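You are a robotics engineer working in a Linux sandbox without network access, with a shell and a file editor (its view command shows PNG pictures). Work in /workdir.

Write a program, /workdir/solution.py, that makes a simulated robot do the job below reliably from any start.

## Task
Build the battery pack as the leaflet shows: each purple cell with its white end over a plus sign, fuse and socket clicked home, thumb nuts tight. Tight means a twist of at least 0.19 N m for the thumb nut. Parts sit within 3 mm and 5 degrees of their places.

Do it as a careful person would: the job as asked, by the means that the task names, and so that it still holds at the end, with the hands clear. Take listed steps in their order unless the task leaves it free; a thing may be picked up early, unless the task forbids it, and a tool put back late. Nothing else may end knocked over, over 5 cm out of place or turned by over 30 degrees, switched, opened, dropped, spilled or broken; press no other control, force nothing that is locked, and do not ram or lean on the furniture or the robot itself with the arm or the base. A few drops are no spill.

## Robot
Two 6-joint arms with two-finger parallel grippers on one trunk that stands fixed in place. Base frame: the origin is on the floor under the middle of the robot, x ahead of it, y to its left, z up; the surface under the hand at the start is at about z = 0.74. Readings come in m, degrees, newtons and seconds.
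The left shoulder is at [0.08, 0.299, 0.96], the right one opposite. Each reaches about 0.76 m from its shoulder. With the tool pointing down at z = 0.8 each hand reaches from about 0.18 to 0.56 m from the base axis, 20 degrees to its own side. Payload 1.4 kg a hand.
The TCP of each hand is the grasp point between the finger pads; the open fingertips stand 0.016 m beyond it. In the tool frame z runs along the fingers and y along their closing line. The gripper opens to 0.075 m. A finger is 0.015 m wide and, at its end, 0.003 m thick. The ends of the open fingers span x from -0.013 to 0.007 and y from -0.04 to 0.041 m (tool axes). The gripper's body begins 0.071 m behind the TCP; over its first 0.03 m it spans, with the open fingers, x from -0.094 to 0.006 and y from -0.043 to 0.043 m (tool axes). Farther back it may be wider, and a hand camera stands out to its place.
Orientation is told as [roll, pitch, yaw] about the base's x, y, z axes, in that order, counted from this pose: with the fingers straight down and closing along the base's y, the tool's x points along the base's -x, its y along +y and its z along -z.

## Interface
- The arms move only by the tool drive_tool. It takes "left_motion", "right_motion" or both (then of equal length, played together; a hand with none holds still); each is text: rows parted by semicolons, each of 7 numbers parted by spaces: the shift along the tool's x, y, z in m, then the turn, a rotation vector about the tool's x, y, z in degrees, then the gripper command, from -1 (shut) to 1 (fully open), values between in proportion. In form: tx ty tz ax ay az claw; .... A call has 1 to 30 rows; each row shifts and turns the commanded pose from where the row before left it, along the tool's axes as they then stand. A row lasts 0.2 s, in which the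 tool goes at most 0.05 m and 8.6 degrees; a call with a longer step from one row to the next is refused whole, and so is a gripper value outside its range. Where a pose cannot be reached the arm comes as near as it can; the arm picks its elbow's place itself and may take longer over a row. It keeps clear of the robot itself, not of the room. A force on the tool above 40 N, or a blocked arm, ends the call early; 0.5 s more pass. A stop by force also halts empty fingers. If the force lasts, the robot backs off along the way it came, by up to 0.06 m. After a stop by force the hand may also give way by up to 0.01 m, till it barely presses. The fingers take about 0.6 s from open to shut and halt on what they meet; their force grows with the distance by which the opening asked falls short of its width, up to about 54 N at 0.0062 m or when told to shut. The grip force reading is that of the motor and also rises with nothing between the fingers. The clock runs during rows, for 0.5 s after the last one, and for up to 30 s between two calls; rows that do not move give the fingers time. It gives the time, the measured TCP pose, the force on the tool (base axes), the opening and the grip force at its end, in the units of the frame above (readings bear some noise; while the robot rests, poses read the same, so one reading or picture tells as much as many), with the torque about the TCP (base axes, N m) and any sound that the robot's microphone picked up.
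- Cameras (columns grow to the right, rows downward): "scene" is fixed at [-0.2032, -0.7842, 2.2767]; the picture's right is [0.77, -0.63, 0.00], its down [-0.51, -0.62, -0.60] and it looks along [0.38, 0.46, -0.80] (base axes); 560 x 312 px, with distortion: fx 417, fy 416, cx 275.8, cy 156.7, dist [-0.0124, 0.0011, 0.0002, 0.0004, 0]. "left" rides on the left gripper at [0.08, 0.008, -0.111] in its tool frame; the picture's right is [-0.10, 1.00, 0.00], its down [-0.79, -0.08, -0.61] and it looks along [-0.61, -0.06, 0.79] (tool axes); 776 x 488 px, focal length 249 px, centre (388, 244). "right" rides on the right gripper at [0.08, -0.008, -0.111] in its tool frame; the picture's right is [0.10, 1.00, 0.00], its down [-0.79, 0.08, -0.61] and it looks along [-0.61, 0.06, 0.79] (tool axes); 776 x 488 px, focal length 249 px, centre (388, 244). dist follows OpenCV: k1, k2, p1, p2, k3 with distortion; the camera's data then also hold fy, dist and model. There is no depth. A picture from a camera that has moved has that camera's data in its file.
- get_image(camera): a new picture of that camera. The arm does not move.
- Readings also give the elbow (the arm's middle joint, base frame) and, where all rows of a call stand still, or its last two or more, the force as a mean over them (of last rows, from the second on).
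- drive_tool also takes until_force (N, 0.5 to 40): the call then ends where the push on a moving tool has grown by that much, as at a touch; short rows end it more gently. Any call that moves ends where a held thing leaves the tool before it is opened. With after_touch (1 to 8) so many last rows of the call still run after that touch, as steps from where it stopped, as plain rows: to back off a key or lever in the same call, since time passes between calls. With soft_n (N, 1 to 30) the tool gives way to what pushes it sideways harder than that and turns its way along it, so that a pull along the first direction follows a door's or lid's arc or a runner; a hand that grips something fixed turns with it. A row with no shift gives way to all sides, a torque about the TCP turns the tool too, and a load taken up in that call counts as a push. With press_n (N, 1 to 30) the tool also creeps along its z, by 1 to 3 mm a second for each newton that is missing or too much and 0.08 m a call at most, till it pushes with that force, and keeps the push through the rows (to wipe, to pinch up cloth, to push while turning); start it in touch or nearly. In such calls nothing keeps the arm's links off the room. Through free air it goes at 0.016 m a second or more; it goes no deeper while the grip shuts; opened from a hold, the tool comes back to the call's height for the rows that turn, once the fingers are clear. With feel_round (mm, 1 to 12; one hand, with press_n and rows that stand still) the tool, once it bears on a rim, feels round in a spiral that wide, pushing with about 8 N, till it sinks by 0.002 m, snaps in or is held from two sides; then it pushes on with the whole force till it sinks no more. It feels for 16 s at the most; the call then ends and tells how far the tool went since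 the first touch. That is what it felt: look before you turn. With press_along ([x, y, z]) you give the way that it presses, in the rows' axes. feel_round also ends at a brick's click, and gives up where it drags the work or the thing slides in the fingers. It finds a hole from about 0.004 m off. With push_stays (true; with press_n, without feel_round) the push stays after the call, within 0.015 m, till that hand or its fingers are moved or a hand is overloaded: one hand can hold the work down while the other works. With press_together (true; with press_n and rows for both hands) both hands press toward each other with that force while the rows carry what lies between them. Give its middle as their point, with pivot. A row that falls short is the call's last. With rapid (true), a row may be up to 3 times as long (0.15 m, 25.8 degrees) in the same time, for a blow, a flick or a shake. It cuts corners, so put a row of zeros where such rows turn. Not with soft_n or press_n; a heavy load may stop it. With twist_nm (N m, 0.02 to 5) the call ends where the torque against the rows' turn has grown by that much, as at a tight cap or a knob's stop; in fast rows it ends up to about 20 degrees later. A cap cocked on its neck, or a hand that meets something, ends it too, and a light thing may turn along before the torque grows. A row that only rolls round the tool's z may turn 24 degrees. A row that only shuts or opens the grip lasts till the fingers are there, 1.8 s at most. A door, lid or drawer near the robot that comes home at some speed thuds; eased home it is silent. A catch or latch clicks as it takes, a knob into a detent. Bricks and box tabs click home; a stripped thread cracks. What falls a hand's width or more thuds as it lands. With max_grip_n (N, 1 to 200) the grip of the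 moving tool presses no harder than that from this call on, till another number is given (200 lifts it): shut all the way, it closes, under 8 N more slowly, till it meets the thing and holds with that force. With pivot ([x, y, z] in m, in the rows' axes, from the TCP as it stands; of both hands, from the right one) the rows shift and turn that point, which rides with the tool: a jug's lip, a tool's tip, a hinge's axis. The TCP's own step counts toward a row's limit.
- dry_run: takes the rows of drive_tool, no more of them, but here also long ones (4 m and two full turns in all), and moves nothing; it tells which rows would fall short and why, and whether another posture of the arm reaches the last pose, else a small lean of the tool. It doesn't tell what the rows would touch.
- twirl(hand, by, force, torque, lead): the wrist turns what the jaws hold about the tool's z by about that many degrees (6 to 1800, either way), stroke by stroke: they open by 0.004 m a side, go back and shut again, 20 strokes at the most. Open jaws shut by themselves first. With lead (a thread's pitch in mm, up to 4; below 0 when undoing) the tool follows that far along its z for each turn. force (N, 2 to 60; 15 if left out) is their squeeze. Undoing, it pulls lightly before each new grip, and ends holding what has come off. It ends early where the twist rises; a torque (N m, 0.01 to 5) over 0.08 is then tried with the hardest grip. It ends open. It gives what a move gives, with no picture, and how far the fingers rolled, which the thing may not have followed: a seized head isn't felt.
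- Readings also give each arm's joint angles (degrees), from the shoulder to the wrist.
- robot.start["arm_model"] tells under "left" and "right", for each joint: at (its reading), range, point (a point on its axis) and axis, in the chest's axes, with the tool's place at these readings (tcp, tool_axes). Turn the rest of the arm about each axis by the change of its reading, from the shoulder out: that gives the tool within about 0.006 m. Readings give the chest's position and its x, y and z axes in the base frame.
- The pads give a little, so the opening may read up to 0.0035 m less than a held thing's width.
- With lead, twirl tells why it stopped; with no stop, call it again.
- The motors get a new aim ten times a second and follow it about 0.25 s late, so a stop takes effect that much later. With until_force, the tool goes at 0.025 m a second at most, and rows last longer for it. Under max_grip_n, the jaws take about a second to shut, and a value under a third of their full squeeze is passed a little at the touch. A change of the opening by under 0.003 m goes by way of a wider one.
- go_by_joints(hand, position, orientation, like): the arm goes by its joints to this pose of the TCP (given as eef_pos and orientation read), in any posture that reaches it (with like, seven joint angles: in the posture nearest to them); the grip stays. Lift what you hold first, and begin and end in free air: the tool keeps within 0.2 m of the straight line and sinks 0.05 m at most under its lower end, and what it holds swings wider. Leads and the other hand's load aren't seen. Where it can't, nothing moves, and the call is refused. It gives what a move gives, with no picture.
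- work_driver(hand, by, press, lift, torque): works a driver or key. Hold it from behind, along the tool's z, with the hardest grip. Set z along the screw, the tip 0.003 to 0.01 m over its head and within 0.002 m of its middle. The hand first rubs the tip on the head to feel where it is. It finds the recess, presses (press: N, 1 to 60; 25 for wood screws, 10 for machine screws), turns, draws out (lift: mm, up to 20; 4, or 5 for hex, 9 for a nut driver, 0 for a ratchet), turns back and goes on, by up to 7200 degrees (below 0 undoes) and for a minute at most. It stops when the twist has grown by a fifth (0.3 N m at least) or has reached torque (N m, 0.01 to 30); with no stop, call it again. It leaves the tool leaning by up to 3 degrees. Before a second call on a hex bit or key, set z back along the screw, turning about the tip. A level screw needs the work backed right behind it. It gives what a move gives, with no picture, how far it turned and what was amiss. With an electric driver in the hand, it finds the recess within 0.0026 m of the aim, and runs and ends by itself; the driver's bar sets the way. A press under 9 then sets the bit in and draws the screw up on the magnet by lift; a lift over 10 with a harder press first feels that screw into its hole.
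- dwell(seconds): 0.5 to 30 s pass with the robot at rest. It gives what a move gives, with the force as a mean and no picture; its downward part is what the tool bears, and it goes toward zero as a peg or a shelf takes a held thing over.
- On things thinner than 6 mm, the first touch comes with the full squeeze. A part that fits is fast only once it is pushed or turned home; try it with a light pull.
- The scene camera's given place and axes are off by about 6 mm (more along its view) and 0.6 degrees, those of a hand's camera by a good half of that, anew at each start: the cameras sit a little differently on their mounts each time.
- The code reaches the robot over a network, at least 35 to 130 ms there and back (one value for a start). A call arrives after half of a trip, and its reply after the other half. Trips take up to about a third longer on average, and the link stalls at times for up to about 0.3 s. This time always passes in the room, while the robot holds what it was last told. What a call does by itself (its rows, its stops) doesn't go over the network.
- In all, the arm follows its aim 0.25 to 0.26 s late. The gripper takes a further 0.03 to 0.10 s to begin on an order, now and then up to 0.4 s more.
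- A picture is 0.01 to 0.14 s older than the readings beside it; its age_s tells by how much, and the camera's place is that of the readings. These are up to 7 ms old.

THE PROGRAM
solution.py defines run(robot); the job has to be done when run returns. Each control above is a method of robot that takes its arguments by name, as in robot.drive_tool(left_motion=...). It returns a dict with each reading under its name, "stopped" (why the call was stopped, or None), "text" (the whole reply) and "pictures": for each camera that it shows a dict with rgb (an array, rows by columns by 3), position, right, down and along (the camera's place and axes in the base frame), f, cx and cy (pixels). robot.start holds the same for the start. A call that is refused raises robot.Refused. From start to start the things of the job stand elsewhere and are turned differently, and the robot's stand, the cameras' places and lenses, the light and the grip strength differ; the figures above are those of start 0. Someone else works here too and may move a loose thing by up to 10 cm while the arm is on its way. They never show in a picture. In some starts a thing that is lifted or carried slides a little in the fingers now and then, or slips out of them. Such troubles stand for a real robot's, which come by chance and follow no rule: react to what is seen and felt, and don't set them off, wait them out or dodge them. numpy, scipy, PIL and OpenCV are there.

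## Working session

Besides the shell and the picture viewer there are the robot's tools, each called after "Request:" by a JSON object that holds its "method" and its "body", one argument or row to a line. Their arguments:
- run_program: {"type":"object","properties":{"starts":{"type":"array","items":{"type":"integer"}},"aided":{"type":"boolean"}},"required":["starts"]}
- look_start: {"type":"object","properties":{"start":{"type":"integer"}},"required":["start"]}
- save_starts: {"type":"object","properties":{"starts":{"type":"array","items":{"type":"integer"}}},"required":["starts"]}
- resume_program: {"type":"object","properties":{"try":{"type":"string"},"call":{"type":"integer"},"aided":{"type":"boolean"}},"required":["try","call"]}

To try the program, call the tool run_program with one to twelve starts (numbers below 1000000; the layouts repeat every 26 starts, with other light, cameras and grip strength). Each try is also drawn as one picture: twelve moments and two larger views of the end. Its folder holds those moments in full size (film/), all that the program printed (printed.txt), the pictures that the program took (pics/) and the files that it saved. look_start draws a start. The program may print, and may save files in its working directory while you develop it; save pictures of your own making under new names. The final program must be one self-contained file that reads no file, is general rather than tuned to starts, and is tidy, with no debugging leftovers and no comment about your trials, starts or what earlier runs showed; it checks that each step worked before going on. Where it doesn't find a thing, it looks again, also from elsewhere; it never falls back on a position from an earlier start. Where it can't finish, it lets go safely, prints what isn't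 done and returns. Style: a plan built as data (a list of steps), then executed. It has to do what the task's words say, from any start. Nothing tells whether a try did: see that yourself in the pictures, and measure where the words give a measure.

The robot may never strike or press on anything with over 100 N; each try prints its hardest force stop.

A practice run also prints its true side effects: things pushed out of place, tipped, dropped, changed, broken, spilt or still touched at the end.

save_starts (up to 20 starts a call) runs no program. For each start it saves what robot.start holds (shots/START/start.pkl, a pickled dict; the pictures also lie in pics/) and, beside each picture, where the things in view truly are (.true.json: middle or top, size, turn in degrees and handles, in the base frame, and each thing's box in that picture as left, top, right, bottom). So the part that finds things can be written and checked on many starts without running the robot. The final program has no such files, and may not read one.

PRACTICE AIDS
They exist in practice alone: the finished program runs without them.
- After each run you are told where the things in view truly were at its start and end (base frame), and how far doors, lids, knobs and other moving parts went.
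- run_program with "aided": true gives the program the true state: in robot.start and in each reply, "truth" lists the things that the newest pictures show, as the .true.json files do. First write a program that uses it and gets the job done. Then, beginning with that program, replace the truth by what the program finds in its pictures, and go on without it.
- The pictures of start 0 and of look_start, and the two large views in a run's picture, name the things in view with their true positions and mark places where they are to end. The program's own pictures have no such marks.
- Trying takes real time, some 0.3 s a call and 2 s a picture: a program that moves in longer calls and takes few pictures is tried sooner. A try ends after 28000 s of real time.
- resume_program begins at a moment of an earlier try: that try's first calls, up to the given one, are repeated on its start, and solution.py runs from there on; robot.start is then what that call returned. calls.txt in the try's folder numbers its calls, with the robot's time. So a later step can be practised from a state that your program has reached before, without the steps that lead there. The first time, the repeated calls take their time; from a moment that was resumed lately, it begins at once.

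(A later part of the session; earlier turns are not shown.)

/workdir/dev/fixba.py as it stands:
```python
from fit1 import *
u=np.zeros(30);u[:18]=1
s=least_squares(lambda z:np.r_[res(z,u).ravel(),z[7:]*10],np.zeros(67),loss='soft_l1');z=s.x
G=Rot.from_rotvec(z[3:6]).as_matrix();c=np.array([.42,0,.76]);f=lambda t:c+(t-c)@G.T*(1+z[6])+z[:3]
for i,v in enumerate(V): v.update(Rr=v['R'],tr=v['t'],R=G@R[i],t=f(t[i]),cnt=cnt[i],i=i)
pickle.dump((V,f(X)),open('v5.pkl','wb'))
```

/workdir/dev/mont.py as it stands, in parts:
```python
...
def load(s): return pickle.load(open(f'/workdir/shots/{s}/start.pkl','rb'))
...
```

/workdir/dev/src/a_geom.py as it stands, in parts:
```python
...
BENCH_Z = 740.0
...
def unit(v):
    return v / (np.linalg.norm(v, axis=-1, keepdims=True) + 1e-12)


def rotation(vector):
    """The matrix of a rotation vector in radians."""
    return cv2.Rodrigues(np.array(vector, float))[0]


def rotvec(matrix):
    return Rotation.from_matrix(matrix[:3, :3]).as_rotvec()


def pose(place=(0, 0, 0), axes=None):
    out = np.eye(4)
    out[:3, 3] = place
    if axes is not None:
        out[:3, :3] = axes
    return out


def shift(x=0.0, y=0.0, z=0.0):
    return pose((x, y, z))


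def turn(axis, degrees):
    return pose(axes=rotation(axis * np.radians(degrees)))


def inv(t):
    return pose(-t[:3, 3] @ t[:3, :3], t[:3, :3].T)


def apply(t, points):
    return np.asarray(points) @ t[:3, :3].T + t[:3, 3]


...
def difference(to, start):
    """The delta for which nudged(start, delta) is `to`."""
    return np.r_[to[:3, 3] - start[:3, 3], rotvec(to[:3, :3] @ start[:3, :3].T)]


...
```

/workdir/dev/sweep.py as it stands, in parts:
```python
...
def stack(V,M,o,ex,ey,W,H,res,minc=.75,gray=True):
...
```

View /workdir/v/a.png

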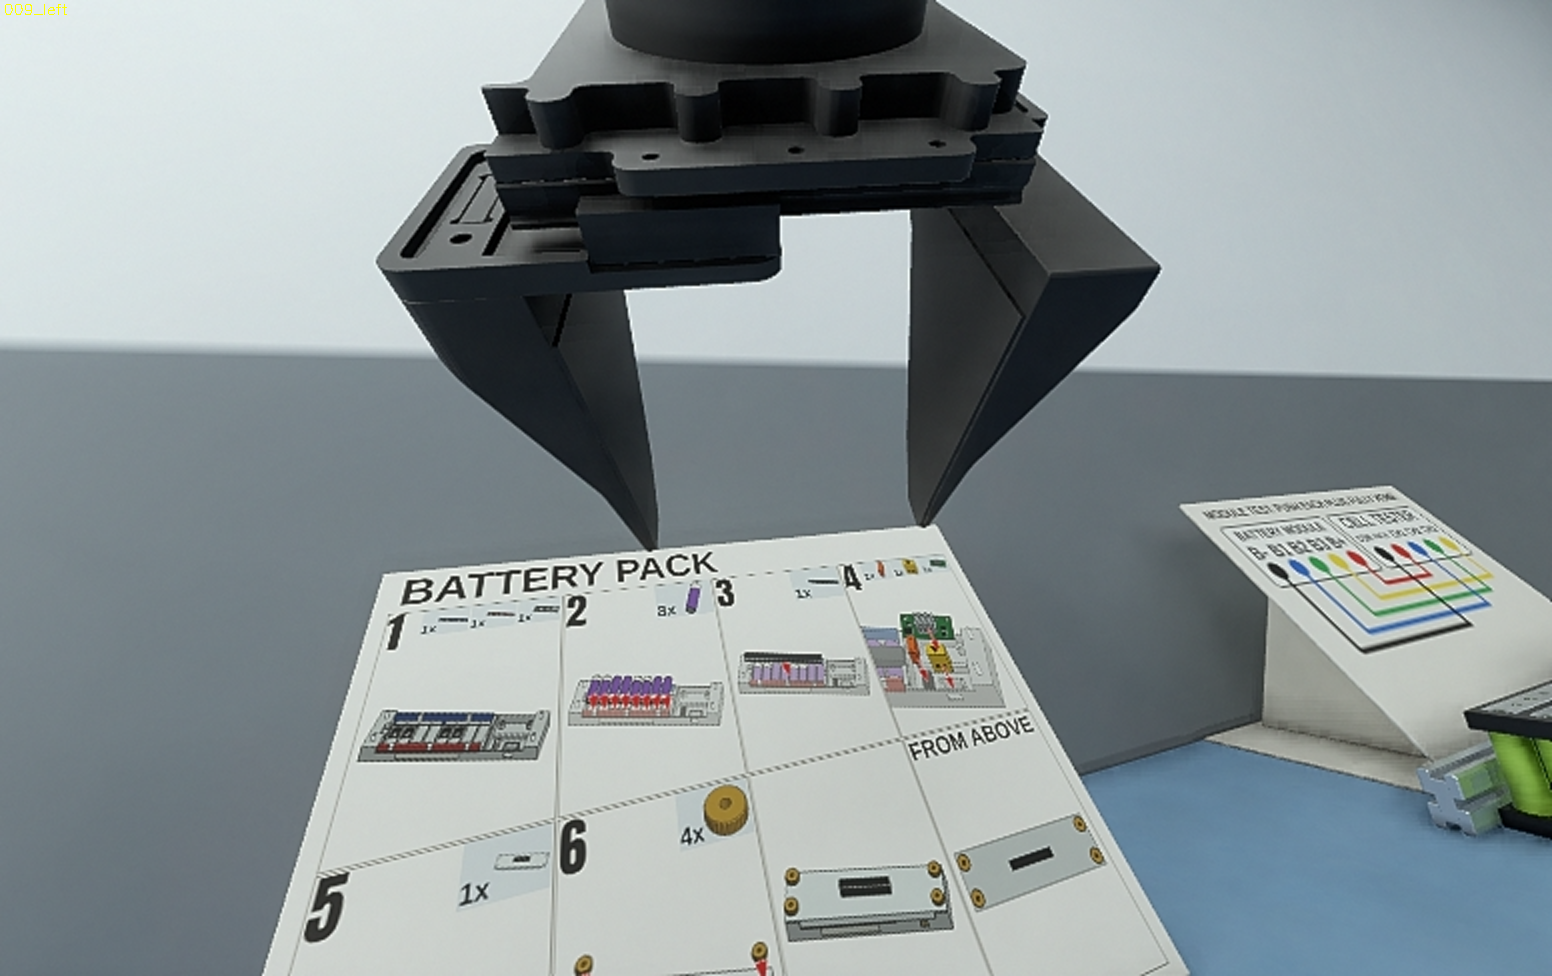

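```bash
cd /workdir; python3 -c "
import pickle,numpy as np,json
np.set_printoptions(suppress=True,precision=4,linewidth=150)
for s in (0,5):
  d=pickle.load(open(f'shots/{s}/start.pkl','rb'))
  print([k for k in d]); print(d['chest position'],d['chest axes'])
  for h in ('left','right'):
    m=d['arm_model'][h]
    for k in m: print(h,k,m[k])
  break
print(d['text'][:1500])
print(json.load(open('shots/0/pics/000_scene.true.json')) if 0 else '')
"; ls shots/0 shots/0/pics; python3 -c "
import json,glob
for f in glob.glob('/workdir/shots/0/pics/*scene*true.json'): print(open(f).read()[:1500])"
```

```text
['stopped', 'text', 'clock', 'left_eef_pos', 'left_orientation', 'left_wrist_force', 'left_moment', 'left_finger_gap', 'left_finger_force', 'left_joint angles', 'left_elbow', 'right_eef_pos', 'right_orientation', 'right_wrist_force', 'right_moment', 'right_finger_gap', 'right_finger_force', 'right_joint angles', 'right_elbow', 'chest position', 'chest axes', 'pictures', 'arm_model']
[-0.0001, -0.0001, 0.96] [[1.0, 0.0, 0.0], [0.0, 1.0, 0.0], [0.0, 0.0, 1.0]]
left at [2.49, -3.96, 0.0, 110.88, 72.71, 90.3, 2.11]
left range [[-148.0, 173.0], [-88.0, 118.0], [0.0, 0.0], [2.0, 175.0], [-88.0, 88.0], [2.0, 178.0], [-118.0, 118.0]]
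left point [[0.06, 0.3, -0.0409], [0.08, 0.2991, 0.0], [0.08, 0.2991, 0.0], [0.0617, 0.2999, 0.2634], [0.3134, 0.289, 0.2495], [0.3533, 0.2872, 0.1757], [0.3141, 0.2891, 0.1402]]
left axis [[0.0, 0.0, -1.0], [0.0434, 0.9991, 0.0], [0.0, 0.0, 0.0], [0.0434, 0.9991, 0.0], [0.0434, 0.9991, 0.0], [0.999, -0.0434, 0.0065], [-0.0067, -0.0049, 1.0]]
left slides [False, False, False, False, False, False, False]
left tcp [0.271, 0.2901, 0.0089]
left tool_axes [[-1.0, 0.0066, -0.0067], [0.0066, 1.0, 0.005], [0.0067, 0.0049, -1.0]]
right at [-16.1, 6.25, 0.0, 101.15, 73.15, 90.38, -15.49]
right range [[-148.0, 173.0], [-88.0, 118.0], [0.0, 0.0], [2.0, 175.0], [-88.0, 88.0], [2.0, 178.0], [-118.0, 118.0]]
right point [[0.06, -0.3, -0.0409], [0.0792, -0.3055, 0.0], [0.0792, -0.3055, 0.0], [0.1068, -0.3135, 0.2624], [0.3487, -0.3833, 0.2465], [0.3859, -0.3941, 0.1721], [0.3476, -0.3833, 0.1372]]
right axis [[0.0, 0.0, 1.0], [0.2774, 0.9608, 0.0], [0.0, 0.0, 0.0], [0.2774, 0.9608, 0.0], [0.2774, 0.9608, 0.0], [-0.9607, 0.2774, 0.0095], [-0.0109, -0.0038, -0.9999]]
right slides [False, False, False, False, False, False, False]
right tcp [0.3022, -0.3833, 0.0067]
right tool_axes [[-0.9999, 0.0108, 0.0109], [0.0107, 0.9999, -0.0039], [-0.0109, -0.0038, -0.9999]]
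clock: 0.0
left_eef_pos: [0.2711, 0.2903, 0.969]
left_orientation: [0.3, -0.4, -0.4]
left_wrist_force: [0.3, 0.4, 0.6]
left_moment: [0.0, -0.01, 0.05]
left_finger_gap: 0.0751
left_finger_force: 0.1
left_joint angles: [2.5, -4.0, 0.0, 110.9, 72.7, 90.3, 2.1]
left_elbow: [0.0625, 0.2995, 1.2216]
right_eef_pos: [0.3023, -0.3832, 0.9669]
right_orientation: [-0.2, 0.6, -0.6]
right_wrist_force: [-1.0, -0.3, -0.8]
right_moment: [-0.02, 0.07, -0.03]
right_finger_gap: 0.0751
right_finger_force: 0.0
right_joint angles: [-16.1, 6.2, 0.0, 101.1, 73.1, 90.4, -15.5]
right_elbow: [0.1086, -0.3133, 1.2231]
chest position: [-0.0001, -0.0001, 0.96]
chest axes: [[1.0, 0.0, 0.0], [0.0, 1.0, 0.0], [0.0, 0.0, 1.0]]

shots/0:
pics
start.pkl

shots/0/pics:
000_left.json
000_left.png
000_left.true.json
000_right.json
000_right.png
000_right.true.json
000_scene.json
000_scene.png
000_scene.true.json
{"time_s": 0.0, "things": [{"name": "battery cell", "centre": [0.485, 0.399, 0.753], "size": [0.018, 0.065, 0.018], "yaw": -82.0, "tilt": 0, "foot_top_z": [0.744, 0.762], "box": [226, 116, 238, 126]}, {"name": "battery cell", "centre": [0.491, 0.358, 0.753], "size": [0.018, 0.065, 0.018], "yaw": -82.0, "tilt": 0, "foot_top_z": [0.744, 0.762], "box": [232, 121, 245, 131]}, {"name": "battery cell", "centre": [0.497, 0.316, 0.753], "size": [0.018, 0.065, 0.018], "yaw": -82.0, "tilt": 0, "foot_top_z": [0.744, 0.762], "box": [238, 125, 250, 135]}, {"name": "battery cell", "centre": [0.67, 0.145, 0.749], "size": [0.018, 0.065, 0.018], "yaw": 147.0, "tilt": 0, "foot_top_z": [0.74, 0.758], "box": [293, 129, 298, 141]}, {"name": "battery cell", "centre": [0.406, 0.388, 0.753], "size": [0.018, 0.065, 0.018], "yaw": -82.0, "tilt": 0, "foot_top_z": [0.744, 0.762], "box": [213, 125, 227, 135]}, {"name": "battery cell",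 "centre": [0.412, 0.347, 0.753], "size": [0.018, 0.065, 0.018], "yaw": -82.0, "tilt": 0, "foot_top_z": [0.744, 0.762], "box": [220, 130, 232, 140]}, {"name": "battery cell", "centre": [0.418, 0.305, 0.753], "size": [0.018, 0.065, 0.018], "yaw": -82.0, "tilt": 0, "foot_top_z": [0.744, 0.762], "box": [226, 135, 238, 145]}, {"name": "battery cell", "centre": [0.437, 0.178, 0.749], "size": [0.018, 0.065, 0.018], "yaw": -112.0, "tilt": 101, "foot_top_z": [0.739, 0.76], "box": [245, 152, 259, 158]}, {"name": "contact plate", "centre": [0.606, 0.31, 0.761], "size": [0.179, 0.005, 
```

```bash
cd /workdir; python3 -c "
import json,numpy as np,glob
for s in range(13):
  T={}
  for f in glob.glob(f'shots/{s}/pics/*.true.json'):
    for t in json.load(open(f))['things']: T[t['name'],tuple(t['centre'])]=t
  out=[]
  for (n,c),t in sorted(T.items()):
    r=min(np.hypot(c[0]-.06,c[1]-y) for y in(.3,-.3))
    if r>.53 or r<.25 or n in('fuse',): out.append('%s(%d,%d,%d y%d t%d r%d)'%(n.split()[-1],c[0]*1e3,c[1]*1e3,c[2]*1e3-740,t['yaw'],t['tilt'],r*1e3))
  print(s,' '.join(out))
"
```

```text
0 cell(670,145,9 y147 t0 r629) plate(606,310,21 y-94 t0 r546) plate(650,307,21 y-94 t0 r590) fuse(661,-125,4 y-67 t90 r625)
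1 cell(659,18,9 y-45 t0 r662) plate(607,261,21 y-107 t0 r548) plate(649,248,21 y-107 t0 r591) fuse(572,-255,12 y-52 t97 r513) socket(627,-406,22 y65 t0 r576)
2 plate(630,309,21 y-98 t0 r570) plate(673,303,21 y-98 t0 r613) fuse(558,-286,10 y74 t90 r498)
3 cell(242,368,13 y55 t7 r194) cell(299,305,13 y-87 t0 r239) cell(301,263,13 y-87 t0 r243) fuse(465,-318,10 y-116 t90 r405)
4 cell(666,-81,9 y45 t0 r644) plate(651,167,21 y-61 t0 r605) plate(690,189,21 y-61 t0 r639) fuse(601,-603,4 y116 t90 r620) socket(583,-462,22 y-49 t0 r547) nut(663,-534,7 y-66 t0 r646)
5 cell(238,393,13 y-19 t9 r200) cell(247,326,13 y-82 t0 r188) cell(253,285,13 y-82 t0 r193) cell(259,243,13 y-82 t0 r207) board(176,-157,10 y80 t0 r184) fuse(438,-271,10 y-15 t90 r379) bar(252,-315,7 y-98 t0 r192)
6 cell(235,258,9 y117 t0 r179) cell(293,351,13 y-90 t0 r238) fuse(495,-239,10 y-38 t90 r439) socket(634,-359,16 y-55 t0 r577)
7 cell(214,241,9 y-167 t0 r164) board(575,-526,10 y125 t0 r562) fuse(475,-486,10 y95 t90 r454) bar(274,-416,7 y81 t0 r243) socket(610,-609,16 y-57 t0 r630)
8 cell(260,208,13 y48 t10 r220) fuse(486,-482,10 y-95 t90 r463) socket(621,-573,16 y-166 t0 r623)
9 cell(284,300,9 y179 t0 r223) plate(590,214,21 y-86 t0 r536) fuse(533,-381,10 y-12 t90 r479)
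10 plate(598,241,21 y-99 t0 r541) plate(642,234,21 y-99 t0 r585) fuse(741,-419,4 y167 t90 r691) socket(608,-222,16 y-23 t0 r553)
11 cell(259,310,9 y-90 t0 r199) cell(279,211,13 y-93 t0 r236) cell(562,78,9 y-7 t0 r548) board(560,-37,13 y129 t10 r564) fuse(514,-438,10 y-127 t90 r474) bar(302,-354,7 y-50 t0 r247) socket(576,-448,16 y144 t0 r536)
12 cell(257,187,13 y-90 t0 r227) cell(573,-105,9 y-20 t0 r548) board(596,-544,10 y-45 t0 r588) fuse(468,-457,10 y99 t90 r437) socket(517,-604,16 y-111 t0 r548)
```

```bash
cd /workdir/dev/src; python3 - <<'E'
import re
s=open('a_geom.py').read()
s=s.replace('''def turn(axis, degrees):
    return pose(axes=rotation(axis * np.radians(degrees)))


def inv(t):
    return pose(-t[:3, 3] @ t[:3, :3], t[:3, :3].T)
''','''def turn(axis, degrees):
    """The turn about an axis through the origin; an array of angles gives a stack of poses."""
    angle = np.radians(degrees)[..., None, None]
    k = np.zeros((4, 4))
    k[:3, :3] = np.cross(np.eye(3), unit(axis))
    return np.eye(4) + np.sin(angle) * k + (1 - np.cos(angle)) * k @ k


def inv(t):
    return np.linalg.inv(t)
''')
open('a_geom.py','w').write(s)
E
cat > b_arm.py <<'E'
from a_geom import *  # dev

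# ---------------------------------------------------------------- kinematics
# Joints, in degrees: swing, shoulder, elbow, wrist pitch, wrist side, roll.

JOINT_LOW = np.array([-110.0, -70, 9, -68, -80, -114])
JOINT_HIGH = np.array([110.0, 110, 155, 98, 80, 114])
JOINT_AXES = (Z, Y, Y, Y, X, Z)
LINK_MASSES = ((1, 0.8, (0, 0, 132)), (2, 1.0, (0, 0, 126)), (3, 0.8, (0, 0, 37)), (5, 0.7, (4, 0, 67)))
POINTING_DOWN = turn(Y, 180)


def tool_pose(place, yaw=0.0, forward=0.0, roll=0.0):
    """A tool pose: fingers down, then rolled, tipped forward and turned about the vertical."""
    return shift(*place) @ turn(Z, yaw) @ turn(Y, -forward) @ turn(X, roll) @ POINTING_DOWN


class Kinematics:
    def __init__(self, start, side):
        model = start["arm_model"][side]
        points = np.array(model["point"]) * 1000
        foot, shoulder, _, elbow, wrist, cross, roll = points
        roll_axis = unit(np.array(model["axis"][6]))
        centre = roll + roll_axis * ((cross - roll) @ roll_axis)
        self.foot = np.r_[foot[:2], shoulder[2] - BENCH_Z] + np.array(start["chest position"]) * 1000
        self.lengths = np.linalg.norm([(shoulder - foot) * [1, 1, 0], elbow - shoulder,
                                       wrist - elbow, centre - wrist], axis=1)
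        self.tool_offset = np.array(model["tool_axes"]) @ (np.array(model["tcp"]) * 1000 - centre)
        self.links = [shift(*self.foot), shift(x=self.lengths[0]),
                      *(shift(z=length) for length in self.lengths[1:]), np.eye(4)]

    def frames(self, joints):
        frames, frame = [], np.eye(4)
        for i, (link, axis) in enumerate(zip(self.links, JOINT_AXES)):
            frame = frame @ link @ turn(axis, joints[..., i])
            frames.append(frame)
        return frames

    def forward(self, joints):
        return self.frames(joints)[-1] @ shift(*self.tool_offset)

    def weight_torques(self, joints):
        frames = self.frames(joints)
        torques = np.zeros(joints.shape)
        for link, mass, middle in LINK_MASSES:
            place = frames[link] @ np.r_[middle, 1.0]
            for i in range(1, link + 1):
                lever, axis = place - frames[i][..., 3], frames[i][..., :3, :3] @ JOINT_AXES[i]
                torques[..., i] += mass * 0.00981 * (lever[..., 0] * axis[..., 1] - lever[..., 1] * axis[..., 0])
        return torques

    def inverse(self, tools):
        """The joints for tool poses. Out of reach, the elbow comes out below zero."""
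        offset, upper, fore, link = self.lengths
        axes = tools[..., :3, :3]
        centre = tools[..., :3, 3] - axes @ self.tool_offset - self.foot
        swing = np.arctan2(centre[..., 1], centre[..., 0])
        cos, sin = np.cos(swing)[..., None], np.sin(swing)[..., None]
        radial = cos * axes[..., 0, :] + sin * axes[..., 1, :]
        lateral = cos * axes[..., 1, :] - sin * axes[..., 0, :]
        pitch = np.arctan2(radial[..., 2], axes[..., 2, 2]) % (2 * np.pi)
        side = -np.arcsin(np.clip(lateral[..., 2], -1, 1))
        roll = np.arctan2(lateral[..., 0], lateral[..., 1])
        out = np.hypot(centre[..., 0], centre[..., 1]) - offset - link * np.sin(pitch)
        up = centre[..., 2] - link * np.cos(pitch)
        stretch = (out ** 2 + up ** 2 - upper ** 2 - fore ** 2) / (2 * upper * fore)
        elbow = np.arccos(np.clip(stretch, -1, 1))
        shoulder = np.arctan2(out, up) - np.arctan2(fore * np.sin(elbow), upper + fore * np.cos(elbow))
        wrist = pitch - shoulder - elbow
        elbow = elbow - np.maximum(stretch - 1, 0)
        return np.degrees(np.stack([swing, shoulder, elbow, wrist, side, roll], -1))


def slack(joints):
    """Degrees left to the nearest joint limit; below zero beyond it."""
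    return np.minimum(joints - JOINT_LOW, JOINT_HIGH - joints).min(-1)
E
cd ..; cat > t1.py <<'E'
import sys; sys.path.insert(0,'/workdir/dev/src')
from b_arm import *
import pickle,time
np.set_printoptions(suppress=True,precision=2,linewidth=170)
st=pickle.load(open('../shots/5/start.pkl','rb'))
K={h:Kinematics(st,h) for h in('left','right')}
for h,k in K.items(): print(k.foot,k.lengths,k.tool_offset)
L=pickle.load(open('../runs/007_start5/log.pkl','rb'))
D={h:[] for h in K}
for n,kw,r in L:
    if n=='drive_tool' and 'cmd' in kw:
        h='left' if 'left_motion' in kw else 'right'
        T=pose(np.array(r[h+'_eef_pos'])*1e3-[0,0,740],Rotation.from_euler('xyz',r[h+'_orientation'],degrees=True).as_matrix())@POINTING_DOWN
        q=K[h].inverse(T); C=pose(kw['cmd'][0]*1e3-[0,0,740],kw['cmd'][1])
        assert np.abs(K[h].forward(q)-T).max()<1e-6
        D[h].append(np.r_[q,np.array(r[h+'_joint angles'])[[0,1,3,4,5,6]],K[h].inverse(C),K[h].weight_torques(q)])
for h in K:
    A=np.array(D[h]);q,r,c,t=A[:,:6],A[:,6:12],A[:,12:18],A[:,18:]
    sg=np.sign([np.corrcoef(q[:,i],r[:,i])[0,1] for i in range(6)]);print(h,sg,(q-sg*r).mean(0),(q-sg*r).std(0))
    s=np.sign(np.diff(q,axis=0));big=np.abs(np.diff(q,axis=0))>1.5
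    for i in range(6):
        m=big[:,i];M=np.c_[s[m,i],t[1:][m,i],np.ones(m.sum()),s[m,i]*np.abs(t[1:][m,i])];y=(c-q)[1:][m,i];x=np.linalg.lstsq(M,y,rcond=None)[0];print(i,m.sum(),x.round(3),(y-M@x).std().round(3),t[:,i].std().round(2))
T=np.tile(T,(10000,1,1));t=time.time();K['left'].inverse(T);print(time.time()-t)
E
python3 t1.py
```

```text
[ 60.  299.9 220. ] [ 20.02 263.97 252.3   74.01] [ 43.96  -0.04 166.24]
[  60.  -300.1  220. ] [ 19.98 263.98 252.25  74.  ] [ 43.94  -0.03 166.34]
left [-1.  1.  1.  1. -1. -1.] [  0.01  -0.05 -13.75  13.78  90.03   0.04] [0.02 0.05 0.05 0.08 0.05 0.05]
0 2 [-0.05  0.    0.1   0.  ] 0.0 0.0
1 2 [-0.02  0.06  0.02 -0.04] 0.0 1.39
2 2 [ 0.86 -0.18  0.86 -0.18] 0.0 0.44
3 2 [ 0.15  0.69 -0.15 -0.67] 0.0 0.41
4 2 [ 0.51 -0.17  0.24  0.17] 0.0 0.19
5 2 [ 0.65  0.   -0.18  0.  ] 0.0 0.0
right [1. 1. 1. 1. 1. 1.] [  0.02   0.   -13.77  13.76 -89.99   0.02] [0.04 0.03 0.05 0.06 0.04 0.04]
0 4 [-0.03  0.    0.05  0.  ] 0.076 0.0
1 4 [-0.01  0.    0.02  0.04] 0.04 3.04
2 4 [-0.49  0.07 -0.5   0.14] 0.09 0.59
3 2 [ 0.03 -0.48 -0.03  0.48] 0.0 0.49
4 1 [-0.25  0.03 -0.25 -0.03] 0.0 0.07
5 4 [    0.51 -1188.73    -0.05  1349.01] 0.0 0.0
0.008143424987792969
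```

```bash
cd /workdir/dev; sed -i 's/007_start5/005_start5/' t1.py; python3 t1.py; grep -n "views(" fixba.py | head -3; ls ../runs/00[4-6]*/
```

```text
[ 60.  299.9 220. ] [ 20.02 263.97 252.3   74.01] [ 43.96  -0.04 166.24]
[  60.  -300.1  220. ] [ 19.98 263.98 252.25  74.  ] [ 43.94  -0.03 166.34]
left [-1.  1.  1.  1. -1. -1.] [  0.02  -0.04 -13.68  13.72  89.99   0.01] [0.04 0.05 0.09 0.07 0.04 0.05]
0 43 [0.02 0.   0.12 0.  ] 0.14 0.0
1 45 [ 0.2  -0.01 -0.02  0.01] 0.156 2.09
2 49 [ 0.45 -0.13  0.74 -0.07] 0.269 0.23
3 46 [ 0.33 -0.61 -0.07  0.05] 0.223 0.14
4 44 [ 0.41 -0.46  0.04  0.49] 0.176 0.07
5 47 [ 0.62 -9.95  0.   13.23] 0.175 0.0
right [1. 1. 1. 1. 1. 1.] [  0.02   0.01 -13.79  13.78 -90.     0.01] [0.04 0.06 0.09 0.07 0.04 0.04]
0 49 [-0.01  0.    0.03  0.  ] 0.089 0.0
1 46 [0.2  0.   0.03 0.  ] 0.235 1.55
2 48 [ 0.83 -0.5   2.25 -0.17] 0.325 0.22
3 46 [ 0.4   0.03  0.05 -0.06] 0.307 0.13
4 45 [ 0.37 -0.08 -0.06  0.66] 0.152 0.08
5 47 [ 0.52  3.95 -0.05 -8.38] 0.137 0.0
0.005419492721557617
../runs/004_start5/:
calls.txt
film
film.png
log.pkl
pics
printed.txt
solution.py

../runs/005_start5/:
ba.pkl
calls.txt
film
film.png
log.pkl
pics
printed.txt
solution.py
tr.pkl

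../runs/006_start5/:
calls.txt
film
film.png
log.pkl
pics
printed.txt
solution.py
```

```bash
cd /workdir/dev; cat > t2.py <<'E'
import sys; sys.path.insert(0,'/workdir/dev/src')
from b_arm import *
import pickle,time
np.set_printoptions(suppress=True,precision=2,linewidth=170)
class A:
    def __init__(s,robot,h):
        s.r=robot;s.h=h;s.k=Kinematics(robot.start,h);s.read(robot.start);s.aim=s.q.copy();s.log=[]
    def read(s,r):
        h=s.h;s.q=s.k.inverse(pose(np.array(r[h+'_eef_pos'])*1e3-[0,0,740],Rotation.from_euler('xyz',r[h+'_orientation'],degrees=True).as_matrix())@POINTING_DOWN);s.rep=r
    def send(s,aims,hold=0,tag=''):
        T=s.k.forward(np.vstack([s.aim,aims]));D=inv(T[:-1])@T[1:]
        rows=[[*(d[:3,3]/1e3),*np.degrees(rotvec(d)),1] for d in D]+[[0]*6+[1]]*hold
        s.read(s.r.drive_tool(**{s.h+'_motion':';'.join(' '.join('%.6f'%v for v in r) for r in rows)}));s.aim=np.array(aims[-1]);s.log.append((tag,s.aim.copy(),s.q.copy(),np.array(s.rep[s.h+'_joint angles'])[[0,1,3,4,5,6]],s.rep[s.h+'_wrist_force']))
    def go(s,q,n=20,**k):
        u=np.linspace(0,1,n+1)[1:,None];u=u*u*(3-2*u);s.send(s.aim+u*(q-s.aim),**k)
def run(robot):
    out={}
    for h,sg in(('left',1),('right',-1)):
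        a=A(robot,h);rng=np.random.default_rng(0)
        for P in(tool_pose((330,sg*250,120)),tool_pose((540,sg*120,110),-sg*20,20)):
            q0=a.k.inverse(P);a.go(q0,tag='go');a.send([a.aim],hold=2,tag='hold')
            for d in [.15]*12+[-.15]*16+[.3]*6: a.send([a.aim+d*np.array([.5,1,1,1,1,1])],tag='st')
            for i in range(8):
                a.go(a.aim+rng.normal(0,2,6),n=1+i%4,tag='r%d'%(1+i%4));a.send([a.aim],tag='hold')
        out[h]=a.log
    pickle.dump(out,open('t2.pkl','wb'))
E
cd ..; echo "import sys; sys.path.insert(0,'/workdir/dev')
from t2 import run" > solution.py
```

```text
(no output)
```

Request:
{"method": "run_program", "body": {
  "starts": [5,2]
}}

```text
start 5: the program ran to its end; ended at 197 s after 208 calls; force stops 2, the hardest at 45 N; side effects: none; picture: runs/009_start5/film.png
truly, at the start (base frame, m): battery cell middle [0.321, 0.379, 0.753], turned -82.0 degrees; battery cell middle [0.326, 0.338, 0.753], turned -82.0 degrees; battery cell middle [0.332, 0.296, 0.753], turned -82.0 degrees; battery cell middle [0.335, 0.096, 0.749], turned -163.0 degrees; battery cell middle [0.238, 0.393, 0.753], turned -19.0 degrees; battery cell middle [0.247, 0.326, 0.753], turned -82.0 degrees; battery cell middle [0.253, 0.285, 0.753], turned -82.0 degrees; battery cell middle [0.259, 0.243, 0.753], turned -82.0 degrees; contact plate middle [0.488, 0.329, 0.761], turned -95.0 degrees; contact plate middle [0.532, 0.325, 0.761], turned -95.0 degrees; control board middle [0.176, -0.157, 0.75], turned 80.0 degrees; hold-down bar middle [0.252, -0.315, 0.747], turned -98.0 degrees; pack lid middle [0.258, 0.017, 0.759], turned -90.0 degrees; fuse middle [0.438, -0.271, 0.75], turned -15.0 degrees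; output socket middle [0.456, -0.392, 0.762], turned -22.0 degrees; thumb nut middle [0.396, -0.184, 0.748], turned 125.0 degrees
truly, at the end (base frame, m): battery cell middle [0.321, 0.379, 0.753], turned -82.0 degrees; battery cell middle [0.326, 0.338, 0.753], turned -82.0 degrees; battery cell middle [0.332, 0.296, 0.753], turned -82.0 degrees; battery cell middle [0.335, 0.096, 0.749], turned -163.0 degrees; battery cell middle [0.238, 0.393, 0.753], turned -19.0 degrees; battery cell middle [0.247, 0.326, 0.753], turned -82.0 degrees; battery cell middle [0.253, 0.285, 0.753], turned -82.0 degrees; battery cell middle [0.259, 0.243, 0.753], turned -82.0 degrees; contact plate middle [0.488, 0.329, 0.761], turned -95.0 degrees; contact plate middle [0.532, 0.328, 0.761], turned -95.0 degrees; control board middle [0.176, -0.157, 0.75], turned 80.0 degrees; hold-down bar middle [0.252, -0.315, 0.747], turned -98.0 degrees; pack lid middle [0.258, 0.017, 0.759], turned -90.0 degrees; fuse middle [0.438, -0.271, 0.75], turned -15.0 degrees; output socket middle [0.456, -0.392, 0.762], turned -22.0 degrees; thumb nut middle [0.396, -0.184, 0.748], turned 125.0 degrees

start 2: the program ran to its end; ended at 185 s after 208 calls; force stops 2, the hardest at 44 N; side effects: pack case is still touched; picture: runs/009_start2/film.png
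truly, at the start (base frame, m): battery cell middle [0.479, 0.374, 0.753], turned -93.0 degrees; battery cell middle [0.478, 0.332, 0.753], turned -93.0 degrees; battery cell middle [0.476, 0.29, 0.753], turned -93.0 degrees; battery cell middle [0.467, 0.225, 0.754], turned 149.0 degrees; battery cell middle [0.381, 0.436, 0.749], turned -92.0 degrees; battery cell middle [0.398, 0.336, 0.753], turned -93.0 degrees; battery cell middle [0.396, 0.294, 0.753], turned -93.0 degrees; battery cell middle [0.336, 0.197, 0.749], turned -19.0 degrees; contact plate middle [0.63, 0.309, 0.761], turned -98.0 degrees; contact plate middle [0.673, 0.303, 0.761], turned -98.0 degrees; control board middle [0.567, -0.407, 0.753], turned 160.0 degrees; hold-down bar middle [0.369, -0.292, 0.747], turned -90.0 degrees; pack lid middle [0.428, 0.009, 0.759], turned 89.0 degrees; fuse middle [0.558, -0.286, 0.75], turned 74.0 degrees; output socket middle [0.558, -0.354, 0.762], turned 15.0 degrees; thumb nut middle [0.515, -0.199, 0.753], turned 86.0 degrees
truly, at the end (base frame, m): battery cell middle [0.479, 0.374, 0.753], turned -93.0 degrees; battery cell middle [0.478, 0.332, 0.753], turned -93.0 degrees; battery cell middle [0.476, 0.29, 0.753], turned -93.0 degrees; battery cell middle [0.467, 0.225, 0.754], turned 149.0 degrees; battery cell middle [0.381, 0.436, 0.749], turned -92.0 degrees; battery cell middle [0.398, 0.336, 0.753], turned -93.0 degrees; battery cell middle [0.396, 0.294, 0.753], turned -93.0 degrees; battery cell middle [0.336, 0.197, 0.749], turned -19.0 degrees; contact plate middle [0.63, 0.309, 0.761], turned -98.0 degrees; contact plate middle [0.673, 0.303, 0.761], turned -98.0 degrees; control board middle [0.567, -0.407, 0.753], turned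 160.0 degrees; hold-down bar middle [0.369, -0.292, 0.747], turned -90.0 degrees; pack lid middle [0.428, 0.009, 0.759], turned 89.0 degrees; fuse middle [0.558, -0.286, 0.75], turned 74.0 degrees; output socket middle [0.558, -0.354, 0.762], turned 15.0 degrees; thumb nut middle [0.515, -0.199, 0.753], turned 86.0 degrees
```

```bash
cd /workdir/dev; python3 -c "
import pickle,numpy as np
np.set_printoptions(suppress=True,precision=2,linewidth=170,floatmode='fixed')
o=pickle.load(open('../runs/009_start5/t2.pkl','rb'))
for t,a,q,r,f in o['left'][:52]: print(t.ljust(4),a-q,q-o['left'][0][2],f)
o=pickle.load(open('../runs/009_start2/t2.pkl','rb'))
for t,a,q,r,f in o['right'][52:88:2]: print(t.ljust(4),a-q,q-o['right'][52][2],f)
"
```

```text
go   [-0.06  0.23  0.09 -0.56  0.27 -0.56] [0.00 0.00 0.00 0.00 0.00 0.00] [0.2, -0.3, 0.9]
hold [-0.04  0.24  0.05 -0.43  0.28 -0.54] [-0.02 -0.01  0.04 -0.13 -0.01 -0.02] [-0.4, 0.9, 1.7]
st   [-0.04  0.27  0.04 -0.30  0.39 -0.37] [ 0.06  0.11  0.20 -0.11  0.03 -0.04] [0.7, 0.4, 0.8]
st   [ 0.04  0.47 -0.27 -0.05  0.59 -0.22] [ 0.05  0.06  0.66 -0.21 -0.02 -0.05] [0.2, 0.5, 0.3]
st   [-0.02  0.22 -0.11 -0.08  0.46 -0.09] [ 0.18  0.45  0.65 -0.03  0.26 -0.02] [-2.6, 0.6, 0.3]
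st   [ 0.04  0.12 -0.17  0.04  0.53  0.03] [ 0.20  0.70  0.87 -0.00  0.33  0.01] [1.7, -0.5, 0.5]
st   [ 0.02  0.34 -0.33  0.27  0.46  0.19] [ 0.30  0.64  1.18 -0.08  0.56  0.00] [0.9, -1.4, -0.2]
st   [-0.09  0.08  0.07  0.21  0.35  0.25] [0.48 1.05 0.93 0.12 0.81 0.09] [-0.6, -0.5, 0.4]
st   [-0.04  0.35 -0.13  0.30  0.36  0.38] [0.50 0.93 1.27 0.19 0.96 0.11] [0.4, -0.7, 0.0]
st   [-0.05  0.34 -0.17  0.43  0.36  0.43] [0.59 1.09 1.46 0.21 1.11 0.20] [0.2, -1.2, 0.0]
st   [ 0.06  0.43 -0.20  0.53  0.36  0.62] [0.56 1.15 1.65 0.25 1.25 0.17] [0.1, 0.5, 0.9]
st   [0.00 0.10 0.06 0.15 0.39 0.63] [0.69 1.62 1.53 0.78 1.37 0.31] [-2.7, 0.1, 0.3]
st   [ 0.06  0.25 -0.01  0.11  0.59  0.76] [0.70 1.63 1.75 0.98 1.33 0.33] [0.7, -0.5, 0.0]
st   [ 0.01  0.35 -0.09  0.35  0.62  0.78] [0.83 1.68 1.98 0.89 1.45 0.46] [0.0, -0.5, 0.7]
st   [-0.18  0.11 -0.14  0.11  0.37  0.51] [0.95 1.77 1.88 0.98 1.55 0.58] [1.4, -0.4, -0.8]
st   [-0.07  0.02 -0.27 -0.01  0.13  0.35] [0.76 1.71 1.86 0.95 1.63 0.59] [1.2, -0.4, -0.6]
st   [-0.06  0.01 -0.31 -0.11  0.03  0.19] [0.68 1.57 1.75 0.90 1.59 0.60] [-0.1, 0.0, -1.2]
st   [-0.23 -0.19  0.09 -0.36 -0.07  0.05] [0.76 1.62 1.20 1.00 1.54 0.58] [1.5, -0.1, -2.0]
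st   [-0.21 -0.31 -0.04 -0.46 -0.21 -0.11] [0.68 1.59 1.19 0.95 1.52 0.59] [-0.2, 0.3, -1.6]
st   [-0.16 -0.16 -0.08 -0.53 -0.29 -0.13] [0.55 1.28 1.08 0.86 1.46 0.47] [-0.4, 0.6, -0.5]
st   [-0.22 -0.19 -0.18 -0.34 -0.47 -0.35] [0.53 1.17 1.02 0.52 1.49 0.54] [-0.7, 1.4, -0.4]
st   [-0.06 -0.31  0.08 -0.57 -0.37 -0.37] [0.30 1.13 0.61 0.60 1.24 0.40] [-0.5, 0.5, -0.7]
st   [-0.10 -0.16 -0.04 -0.46 -0.34 -0.48] [0.27 0.83 0.58 0.35 1.06 0.37] [2.1, 0.1, -0.6]
st   [-0.08 -0.23 -0.12 -0.47 -0.36 -0.43] [0.17 0.75 0.52 0.21 0.92 0.17] [0.1, 0.7, -1.0]
st   [-0.19 -0.31 -0.04 -0.61 -0.56 -0.62] [0.21 0.69 0.28 0.20 0.98 0.21] [0.4, -0.5, -1.2]
st   [-0.11 -0.15 -0.07 -0.29 -0.58 -0.61] [ 0.05  0.38  0.17 -0.27  0.85  0.05] [1.8, 0.2, -0.8]
st   [-0.11 -0.27  0.09 -0.43 -0.48 -0.68] [-0.03  0.34 -0.15 -0.28  0.59 -0.03] [0.1, 0.9, -1.1]
st   [-0.20 -0.32 -0.10 -0.45 -0.50 -0.74] [-0.02  0.24 -0.11 -0.41  0.47 -0.12] [0.1, -0.3, 0.6]
st   [-0.13  0.04 -0.19 -0.28 -0.51 -0.86] [-0.15 -0.26 -0.16 -0.73  0.33 -0.15] [1.0, 1.1, 0.2]
st   [-0.21 -0.13 -0.12 -0.44 -0.53 -0.61] [-0.15 -0.24 -0.38 -0.72  0.19 -0.55] [-1.5, -0.3, -1.1]
st   [-0.01  0.15 -0.10 -0.15 -0.17 -0.16] [-0.20 -0.22 -0.10 -0.71  0.14 -0.70] [1.3, -0.3, 0.4]
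st   [-0.06  0.30 -0.03  0.03  0.05  0.04] [-0.00 -0.07  0.13 -0.59  0.22 -0.60] [-0.7, 0.1, 1.0]
st   [ 0.13  0.43 -0.03  0.29  0.37  0.38] [-0.04  0.10  0.43 -0.56  0.20 -0.64] [-0.8, 0.2, 0.8]
st   [ 0.07  0.33 -0.08  0.45  0.53  0.47] [ 0.17  0.50  0.77 -0.41  0.34 -0.43] [-0.9, -0.9, 0.3]
st   [ 0.11  0.27 -0.07  0.51  0.69  0.66] [ 0.27  0.86  1.06 -0.17  0.47 -0.32] [-0.4, -0.1, 0.4]
st   [-0.07  0.38 -0.29  0.69  0.38  0.62] [ 0.61  1.05  1.58 -0.06  1.09  0.02] [-0.5, 0.4, -0.1]
r1   [-0.09  0.15 -0.29  0.61 -0.46  0.56] [0.88 1.01 2.87 0.24 0.86 0.80] [1.0, -0.4, 0.4]
hold [-0.13  0.09 -0.27  0.54 -0.46  0.42] [0.92 1.07 2.84 0.31 0.86 0.94] [1.5, -0.2, -0.8]
r2   [-0.14 -0.00 -0.19 -0.54 -0.46  0.29] [ 3.54  3.06  1.35 -1.14 -0.39  1.15] [-1.4, -0.7, 0.7]
hold [-0.11 -0.05 -0.09 -0.50 -0.35  0.32] [ 3.51  3.11  1.25 -1.18 -0.50  1.12] [-1.2, -0.2, -0.3]
r3   [-0.16 -0.22 -0.18 -0.33 -0.48 -0.19] [-1.10  2.84 -1.15 -2.82 -1.46  1.00] [0.9, -0.4, -0.4]
hold [-0.16 -0.23 -0.14 -0.35 -0.48 -0.19] [-1.09  2.85 -1.18 -2.79 -1.46  1.00] [0.1, -1.4, 0.0]
r4   [-0.05  0.38 -0.27  0.54 -0.60  0.30] [-0.38  4.32 -1.32 -0.96 -2.67  1.21] [-1.1, 0.2, 0.5]
hold [-0.11  0.32 -0.20  0.35 -0.62  0.23] [-0.31  4.38 -1.38 -0.76 -2.65  1.28] [-1.6, 0.3, 0.2]
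r1   [ 0.01  0.33 -0.35 -0.46 -0.56  0.60] [ 1.37  4.56 -2.72 -1.79 -3.63  1.36] [-1.9, -0.4, 0.1]
hold [-0.00  0.33 -0.31 -0.31 -0.43  0.59] [ 1.38  4.56 -2.76 -1.95 -3.75  1.36] [-2.3, 0.9, 0.3]
r2   [-0.11 -0.00 -0.38  0.49 -0.10  0.71] [-0.53  4.48 -3.01 -1.67 -3.65  1.96] [-0.6, 0.4, -2.1]
hold [-0.10  0.05 -0.42  0.57 -0.09  0.73] [-0.54  4.42 -2.97 -1.74 -3.66  1.94] [-1.1, -0.4, -0.9]
r3   [-0.19 -0.13 -0.01  0.44 -0.77  0.56] [-1.76  4.34 -1.81  1.37 -5.50  5.13] [2.2, 0.0, -0.8]
hold [-0.13 -0.09 -0.04  0.33 -0.47  0.42] [-1.82  4.31 -1.78  1.48 -5.81  5.27] [2.0, 0.4, -0.7]
r4   [ 0.01  0.59 -0.32 -0.13  0.51  0.78] [ 0.73  5.19 -0.97  1.31 -3.87  8.83] [-1.1, 0.0, 0.9]
hold [ 0.02  0.60 -0.36 -0.10  0.42  0.69] [ 0.73  5.18 -0.93  1.28 -3.78  8.93] [-0.9, -0.9, 0.9]
go   [ 0.09  0.07  0.25 -0.51  0.46 -0.67] [0.00 0.00 0.00 0.00 0.00 0.00] [-3.6, -1.7, 0.6]
st   [ 0.10  0.18  0.27 -0.39  0.53 -0.49] [ 0.07  0.04  0.13  0.04  0.08 -0.03] [-0.2, -0.7, 1.1]
st   [ 0.13  0.52 -0.44  0.18  0.44 -0.21] [ 0.18  0.00  1.14 -0.23  0.48 -0.01] [0.1, -0.3, 0.1]
st   [ 0.01  0.42 -0.10  0.22  0.36  0.12] [ 0.45  0.40  1.09  0.02  0.85 -0.03] [-1.4, -1.4, 1.0]
st   [ 0.07  0.53 -0.58  0.68  0.35  0.32] [ 0.55  0.59  1.88 -0.14  1.17  0.06] [-3.5, -1.6, 0.8]
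st   [ 0.09  0.40 -0.07  0.51  0.48  0.68] [0.68 1.02 1.67 0.33 1.33 0.00] [0.2, -1.3, 0.6]
st   [0.04 0.05 0.24 0.32 0.30 0.59] [0.87 1.67 1.65 0.82 1.81 0.39] [-3.6, -2.1, -0.1]
st   [ 0.17 -0.08  0.36 -0.07  0.31  0.23] [0.75 1.80 1.54 1.21 1.80 0.75] [-0.6, 0.0, -0.2]
st   [-0.00 -0.27 -0.14 -0.28  0.03  0.01] [0.77 1.69 1.73 1.12 1.78 0.67] [0.3, -0.2, -0.8]
st   [-0.01 -0.26 -0.12 -0.41 -0.18 -0.25] [0.63 1.38 1.42 0.96 1.70 0.63] [3.5, 1.7, 0.0]
st   [-0.05 -0.02 -0.44 -0.22 -0.41 -0.53] [0.52 0.84 1.44 0.47 1.62 0.61] [4.2, 1.7, -0.6]
st   [ 0.08 -0.15 -0.11 -0.51 -0.42 -0.46] [0.24 0.67 0.81 0.45 1.33 0.24] [4.5, 1.6, -0.2]
st   [-0.12 -0.27  0.03 -0.63 -0.56 -0.79] [0.28 0.49 0.37 0.27 1.17 0.27] [3.7, 1.2, -0.2]
st   [-0.11 -0.18  0.23 -0.20 -0.64 -0.65] [ 0.13  0.10 -0.13 -0.45  0.95 -0.16] [-1.3, -0.4, -0.7]
st   [-0.07 -0.22 -0.03 -0.50 -0.57 -0.49] [-0.06 -0.16 -0.17 -0.45  0.58 -0.63] [3.5, 1.3, -0.2]
st   [-0.04 -0.00 -0.09 -0.21 -0.20 -0.29] [-0.02 -0.23  0.04 -0.60  0.36 -0.68] [-2.0, -0.8, -0.4]
st   [0.09 0.30 0.10 0.30 0.38 0.25] [ 0.15  0.07  0.45 -0.51  0.38 -0.61] [-2.5, 0.1, 0.8]
st   [ 0.05  0.52 -0.31  0.48  0.36  0.42] [ 0.49  0.45  1.46 -0.08  1.00 -0.19] [-3.9, -2.5, 0.5]
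```

```bash
cd /workdir/dev; cat > t3.py <<'E'
from t2 import *
H=np.array([.07,.25,.08,.42,.42,.55])
def run(robot):
    out={}
    for h,sg in(('left',1),('right',-1)):
        a=A(robot,h);rng=np.random.default_rng(0)
        for P in(tool_pose((400,sg*100,130)),tool_pose((560,sg*180,130),-sg*10,20)):
            a.go(a.k.inverse(P),tag='go')
            for mode in 'ABC':
              for i in range(4):
                T=shift(*rng.normal(0,1.5,3))@P
                for it in range(9):
                    if it>=4: T=shift(z=-3)@T
                    q=a.k.inverse(T);d=q-a.q
                    if mode=='A': aim=a.aim+d
                    elif mode=='B': aim=np.where(abs(d)>.05,q+.85*H*np.sign(d),a.aim)
                    else:
                        lag=a.aim-a.q;aim=a.aim+d+np.clip(abs(d)/.25,0,1)*(H*np.sign(d)-lag)*[.5,.7,0,.8,.8,.8]
                    a.send([aim]) if mode!='C' else a.go(aim,n=3)
                    out.setdefault(mode,[]).append(difference(a.k.forward(a.q),T)*[1,1,1,57.3,57.3,57.3])
        a.go(a.k.inverse(tool_pose((280,sg*330,220))))
    pickle.dump(out,open('t3.pkl','wb'))
    for m in out:
        E=np.array(out[m]).reshape(-1,9,6);print(m);print(np.sqrt((E**2).mean(0)).T[:3],np.sqrt((E[...,3:]**2).mean((0,2))))
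E
cd ..; echo "import sys; sys.path.insert(0,'/workdir/dev')
from t3 import run" > solution.py
```

```text
(no output)
```

Request:
{"method": "run_program", "body": {
  "starts": [4]
}}

```text
start 4: the program ran to its end; ended at 442 s after 438 calls; force stops 0; side effects: none; picture: runs/010_start4/film.png
truly, at the start (base frame, m): battery cell middle [0.475, 0.242, 0.753], turned -90.0 degrees; battery cell middle [0.475, 0.2, 0.753], turned -90.0 degrees; battery cell middle [0.475, 0.158, 0.753], turned -90.0 degrees; battery cell middle [0.666, -0.081, 0.749], turned 45.0 degrees; battery cell middle [0.377, 0.247, 0.756], turned -122.0 degrees; battery cell middle [0.395, 0.2, 0.753], turned -90.0 degrees; battery cell middle [0.395, 0.158, 0.753], turned -90.0 degrees; battery cell middle [0.395, 0.116, 0.753], turned -90.0 degrees; contact plate middle [0.651, 0.167, 0.761], turned -61.0 degrees; contact plate middle [0.69, 0.189, 0.761], turned -61.0 degrees; control board middle [0.357, -0.491, 0.75], turned -81.0 degrees; hold-down bar middle [0.412, -0.454, 0.747], turned -88.0 degrees; pack lid middle [0.419, -0.144, 0.759], turned -72.0 degrees; fuse middle [0.601, -0.603, 0.744], turned 116.0 degrees; output socket middle [0.583, -0.462, 0.762], turned -49.0 degrees; thumb nut middle [0.663, -0.534, 0.747], turned -66.0 degrees
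truly, at the end (base frame, m): battery cell middle [0.475, 0.242, 0.753], turned -90.0 degrees; battery cell middle [0.475, 0.2, 0.753], turned -90.0 degrees; battery cell middle [0.475, 0.158, 0.753], turned -90.0 degrees; battery cell middle [0.666, -0.081, 0.749], turned 45.0 degrees; battery cell middle [0.377, 0.247, 0.756], turned -122.0 degrees; battery cell middle [0.395, 0.2, 0.753], turned -90.0 degrees; battery cell middle [0.395, 0.158, 0.753], turned -90.0 degrees; battery cell middle [0.395, 0.116, 0.753], turned -90.0 degrees; contact plate middle [0.651, 0.167, 0.761], turned -61.0 degrees; contact plate middle [0.69, 0.189, 0.761], turned -61.0 degrees; control board middle [0.357, -0.491, 0.75], turned -81.0 degrees; hold-down bar middle [0.412, -0.454, 0.747], turned -88.0 degrees; pack lid middle [0.419, -0.144, 0.759], turned -72.0 degrees; fuse middle [0.601, -0.603, 0.744], turned 116.0 degrees; output socket middle [0.583, -0.462, 0.762], turned -49.0 degrees; thumb nut middle [0.663, -0.534, 0.747], turned -66.0 degrees
A
[[3.42 1.29 1.82 1.85 1.89 1.15 0.77 0.9  0.91]
 [1.33 0.86 0.59 0.83 0.81 0.49 0.53 0.57 0.32]
 [3.65 1.51 1.27 1.56 1.77 1.77 1.05 1.79 1.11]] [0.46 0.24 0.31 0.29 0.3  0.2  0.17 0.17 0.17]
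B
[[2.54 0.62 0.99 1.2  0.95 1.05 0.84 0.73 0.85]
 [0.9  0.43 0.72 0.65 0.36 0.46 0.42 0.49 0.53]
 [1.53 1.34 1.45 1.46 2.29 2.04 1.45 2.08 2.13]] [0.35 0.11 0.11 0.13 0.11 0.15 0.13 0.12 0.11]
C
[[1.64 0.96 0.91 2.31 1.27 1.72 1.23 1.15 2.23]
 [0.67 0.57 0.63 0.63 0.82 0.73 0.7  0.69 0.75]
 [2.97 1.5  1.23 2.14 1.61 1.45 1.3  1.12 2.17]] [0.25 0.2  0.19 0.31 0.2  0.21 0.16 0.18 0.27]
```

```bash
cd /workdir/dev; cat > t3.py <<'E'
from t2 import *
def line(a,T,n,ease):
    u=np.linspace(0,1,n+1)[1:,None]
    if ease: u=1-(1-u)**2
    a.send(a.aim+u*(a.k.inverse(T)-a.aim))
def run(robot):
    for h,sg,P in(('left',1,tool_pose((400,100,130))),('right',-1,tool_pose((560,-180,130),10,20))):
        a=A(robot,h);rng=np.random.default_rng(0)
        a.go(a.k.inverse(P),tag='go')
        for v,ease in((1,0),(2.5,0),(6,0),(3,1),(1.5,1)):
            E=[]
            for d in(6,9,12,15,18,21,24,24,24):
                line(a,shift(z=5)@P,3,0);T=shift(z=5-d)@P;line(a,T,max(1,round(d/v)),ease)
                E.append(difference(a.k.forward(a.q),T)[:3])
            E=np.array(E);print(h,v,ease,'mean',E.mean(0),'sd',E.std(0),'x',E[:,0].round(1),'z',E[:,2].round(1))
        a.go(a.k.inverse(tool_pose((280,sg*330,220))))
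    a=A(robot,'right');a.read(robot.dwell(seconds=.5));a.aim=a.q.copy()
    import t2
    for tilt in(0,30):
        P=tool_pose((330,-230,40),0,tilt);a.go(a.k.inverse(P))
        for z in range(28,-40,-7):
            line(a,shift(z=z-40)@P,2,0);t=a.k.forward(a.q);print(tilt,z,t[:3,3].round(1),a.aim-a.q,a.rep['right_wrist_force'],a.rep['right_moment'],a.rep['stopped'])
            if a.rep['right_wrist_force'][2]>22 or a.rep['stopped']: break
        line(a,P,6,0)
    a.go(a.k.inverse(tool_pose((280,-330,220))))
E
```

```text
(no output)
```

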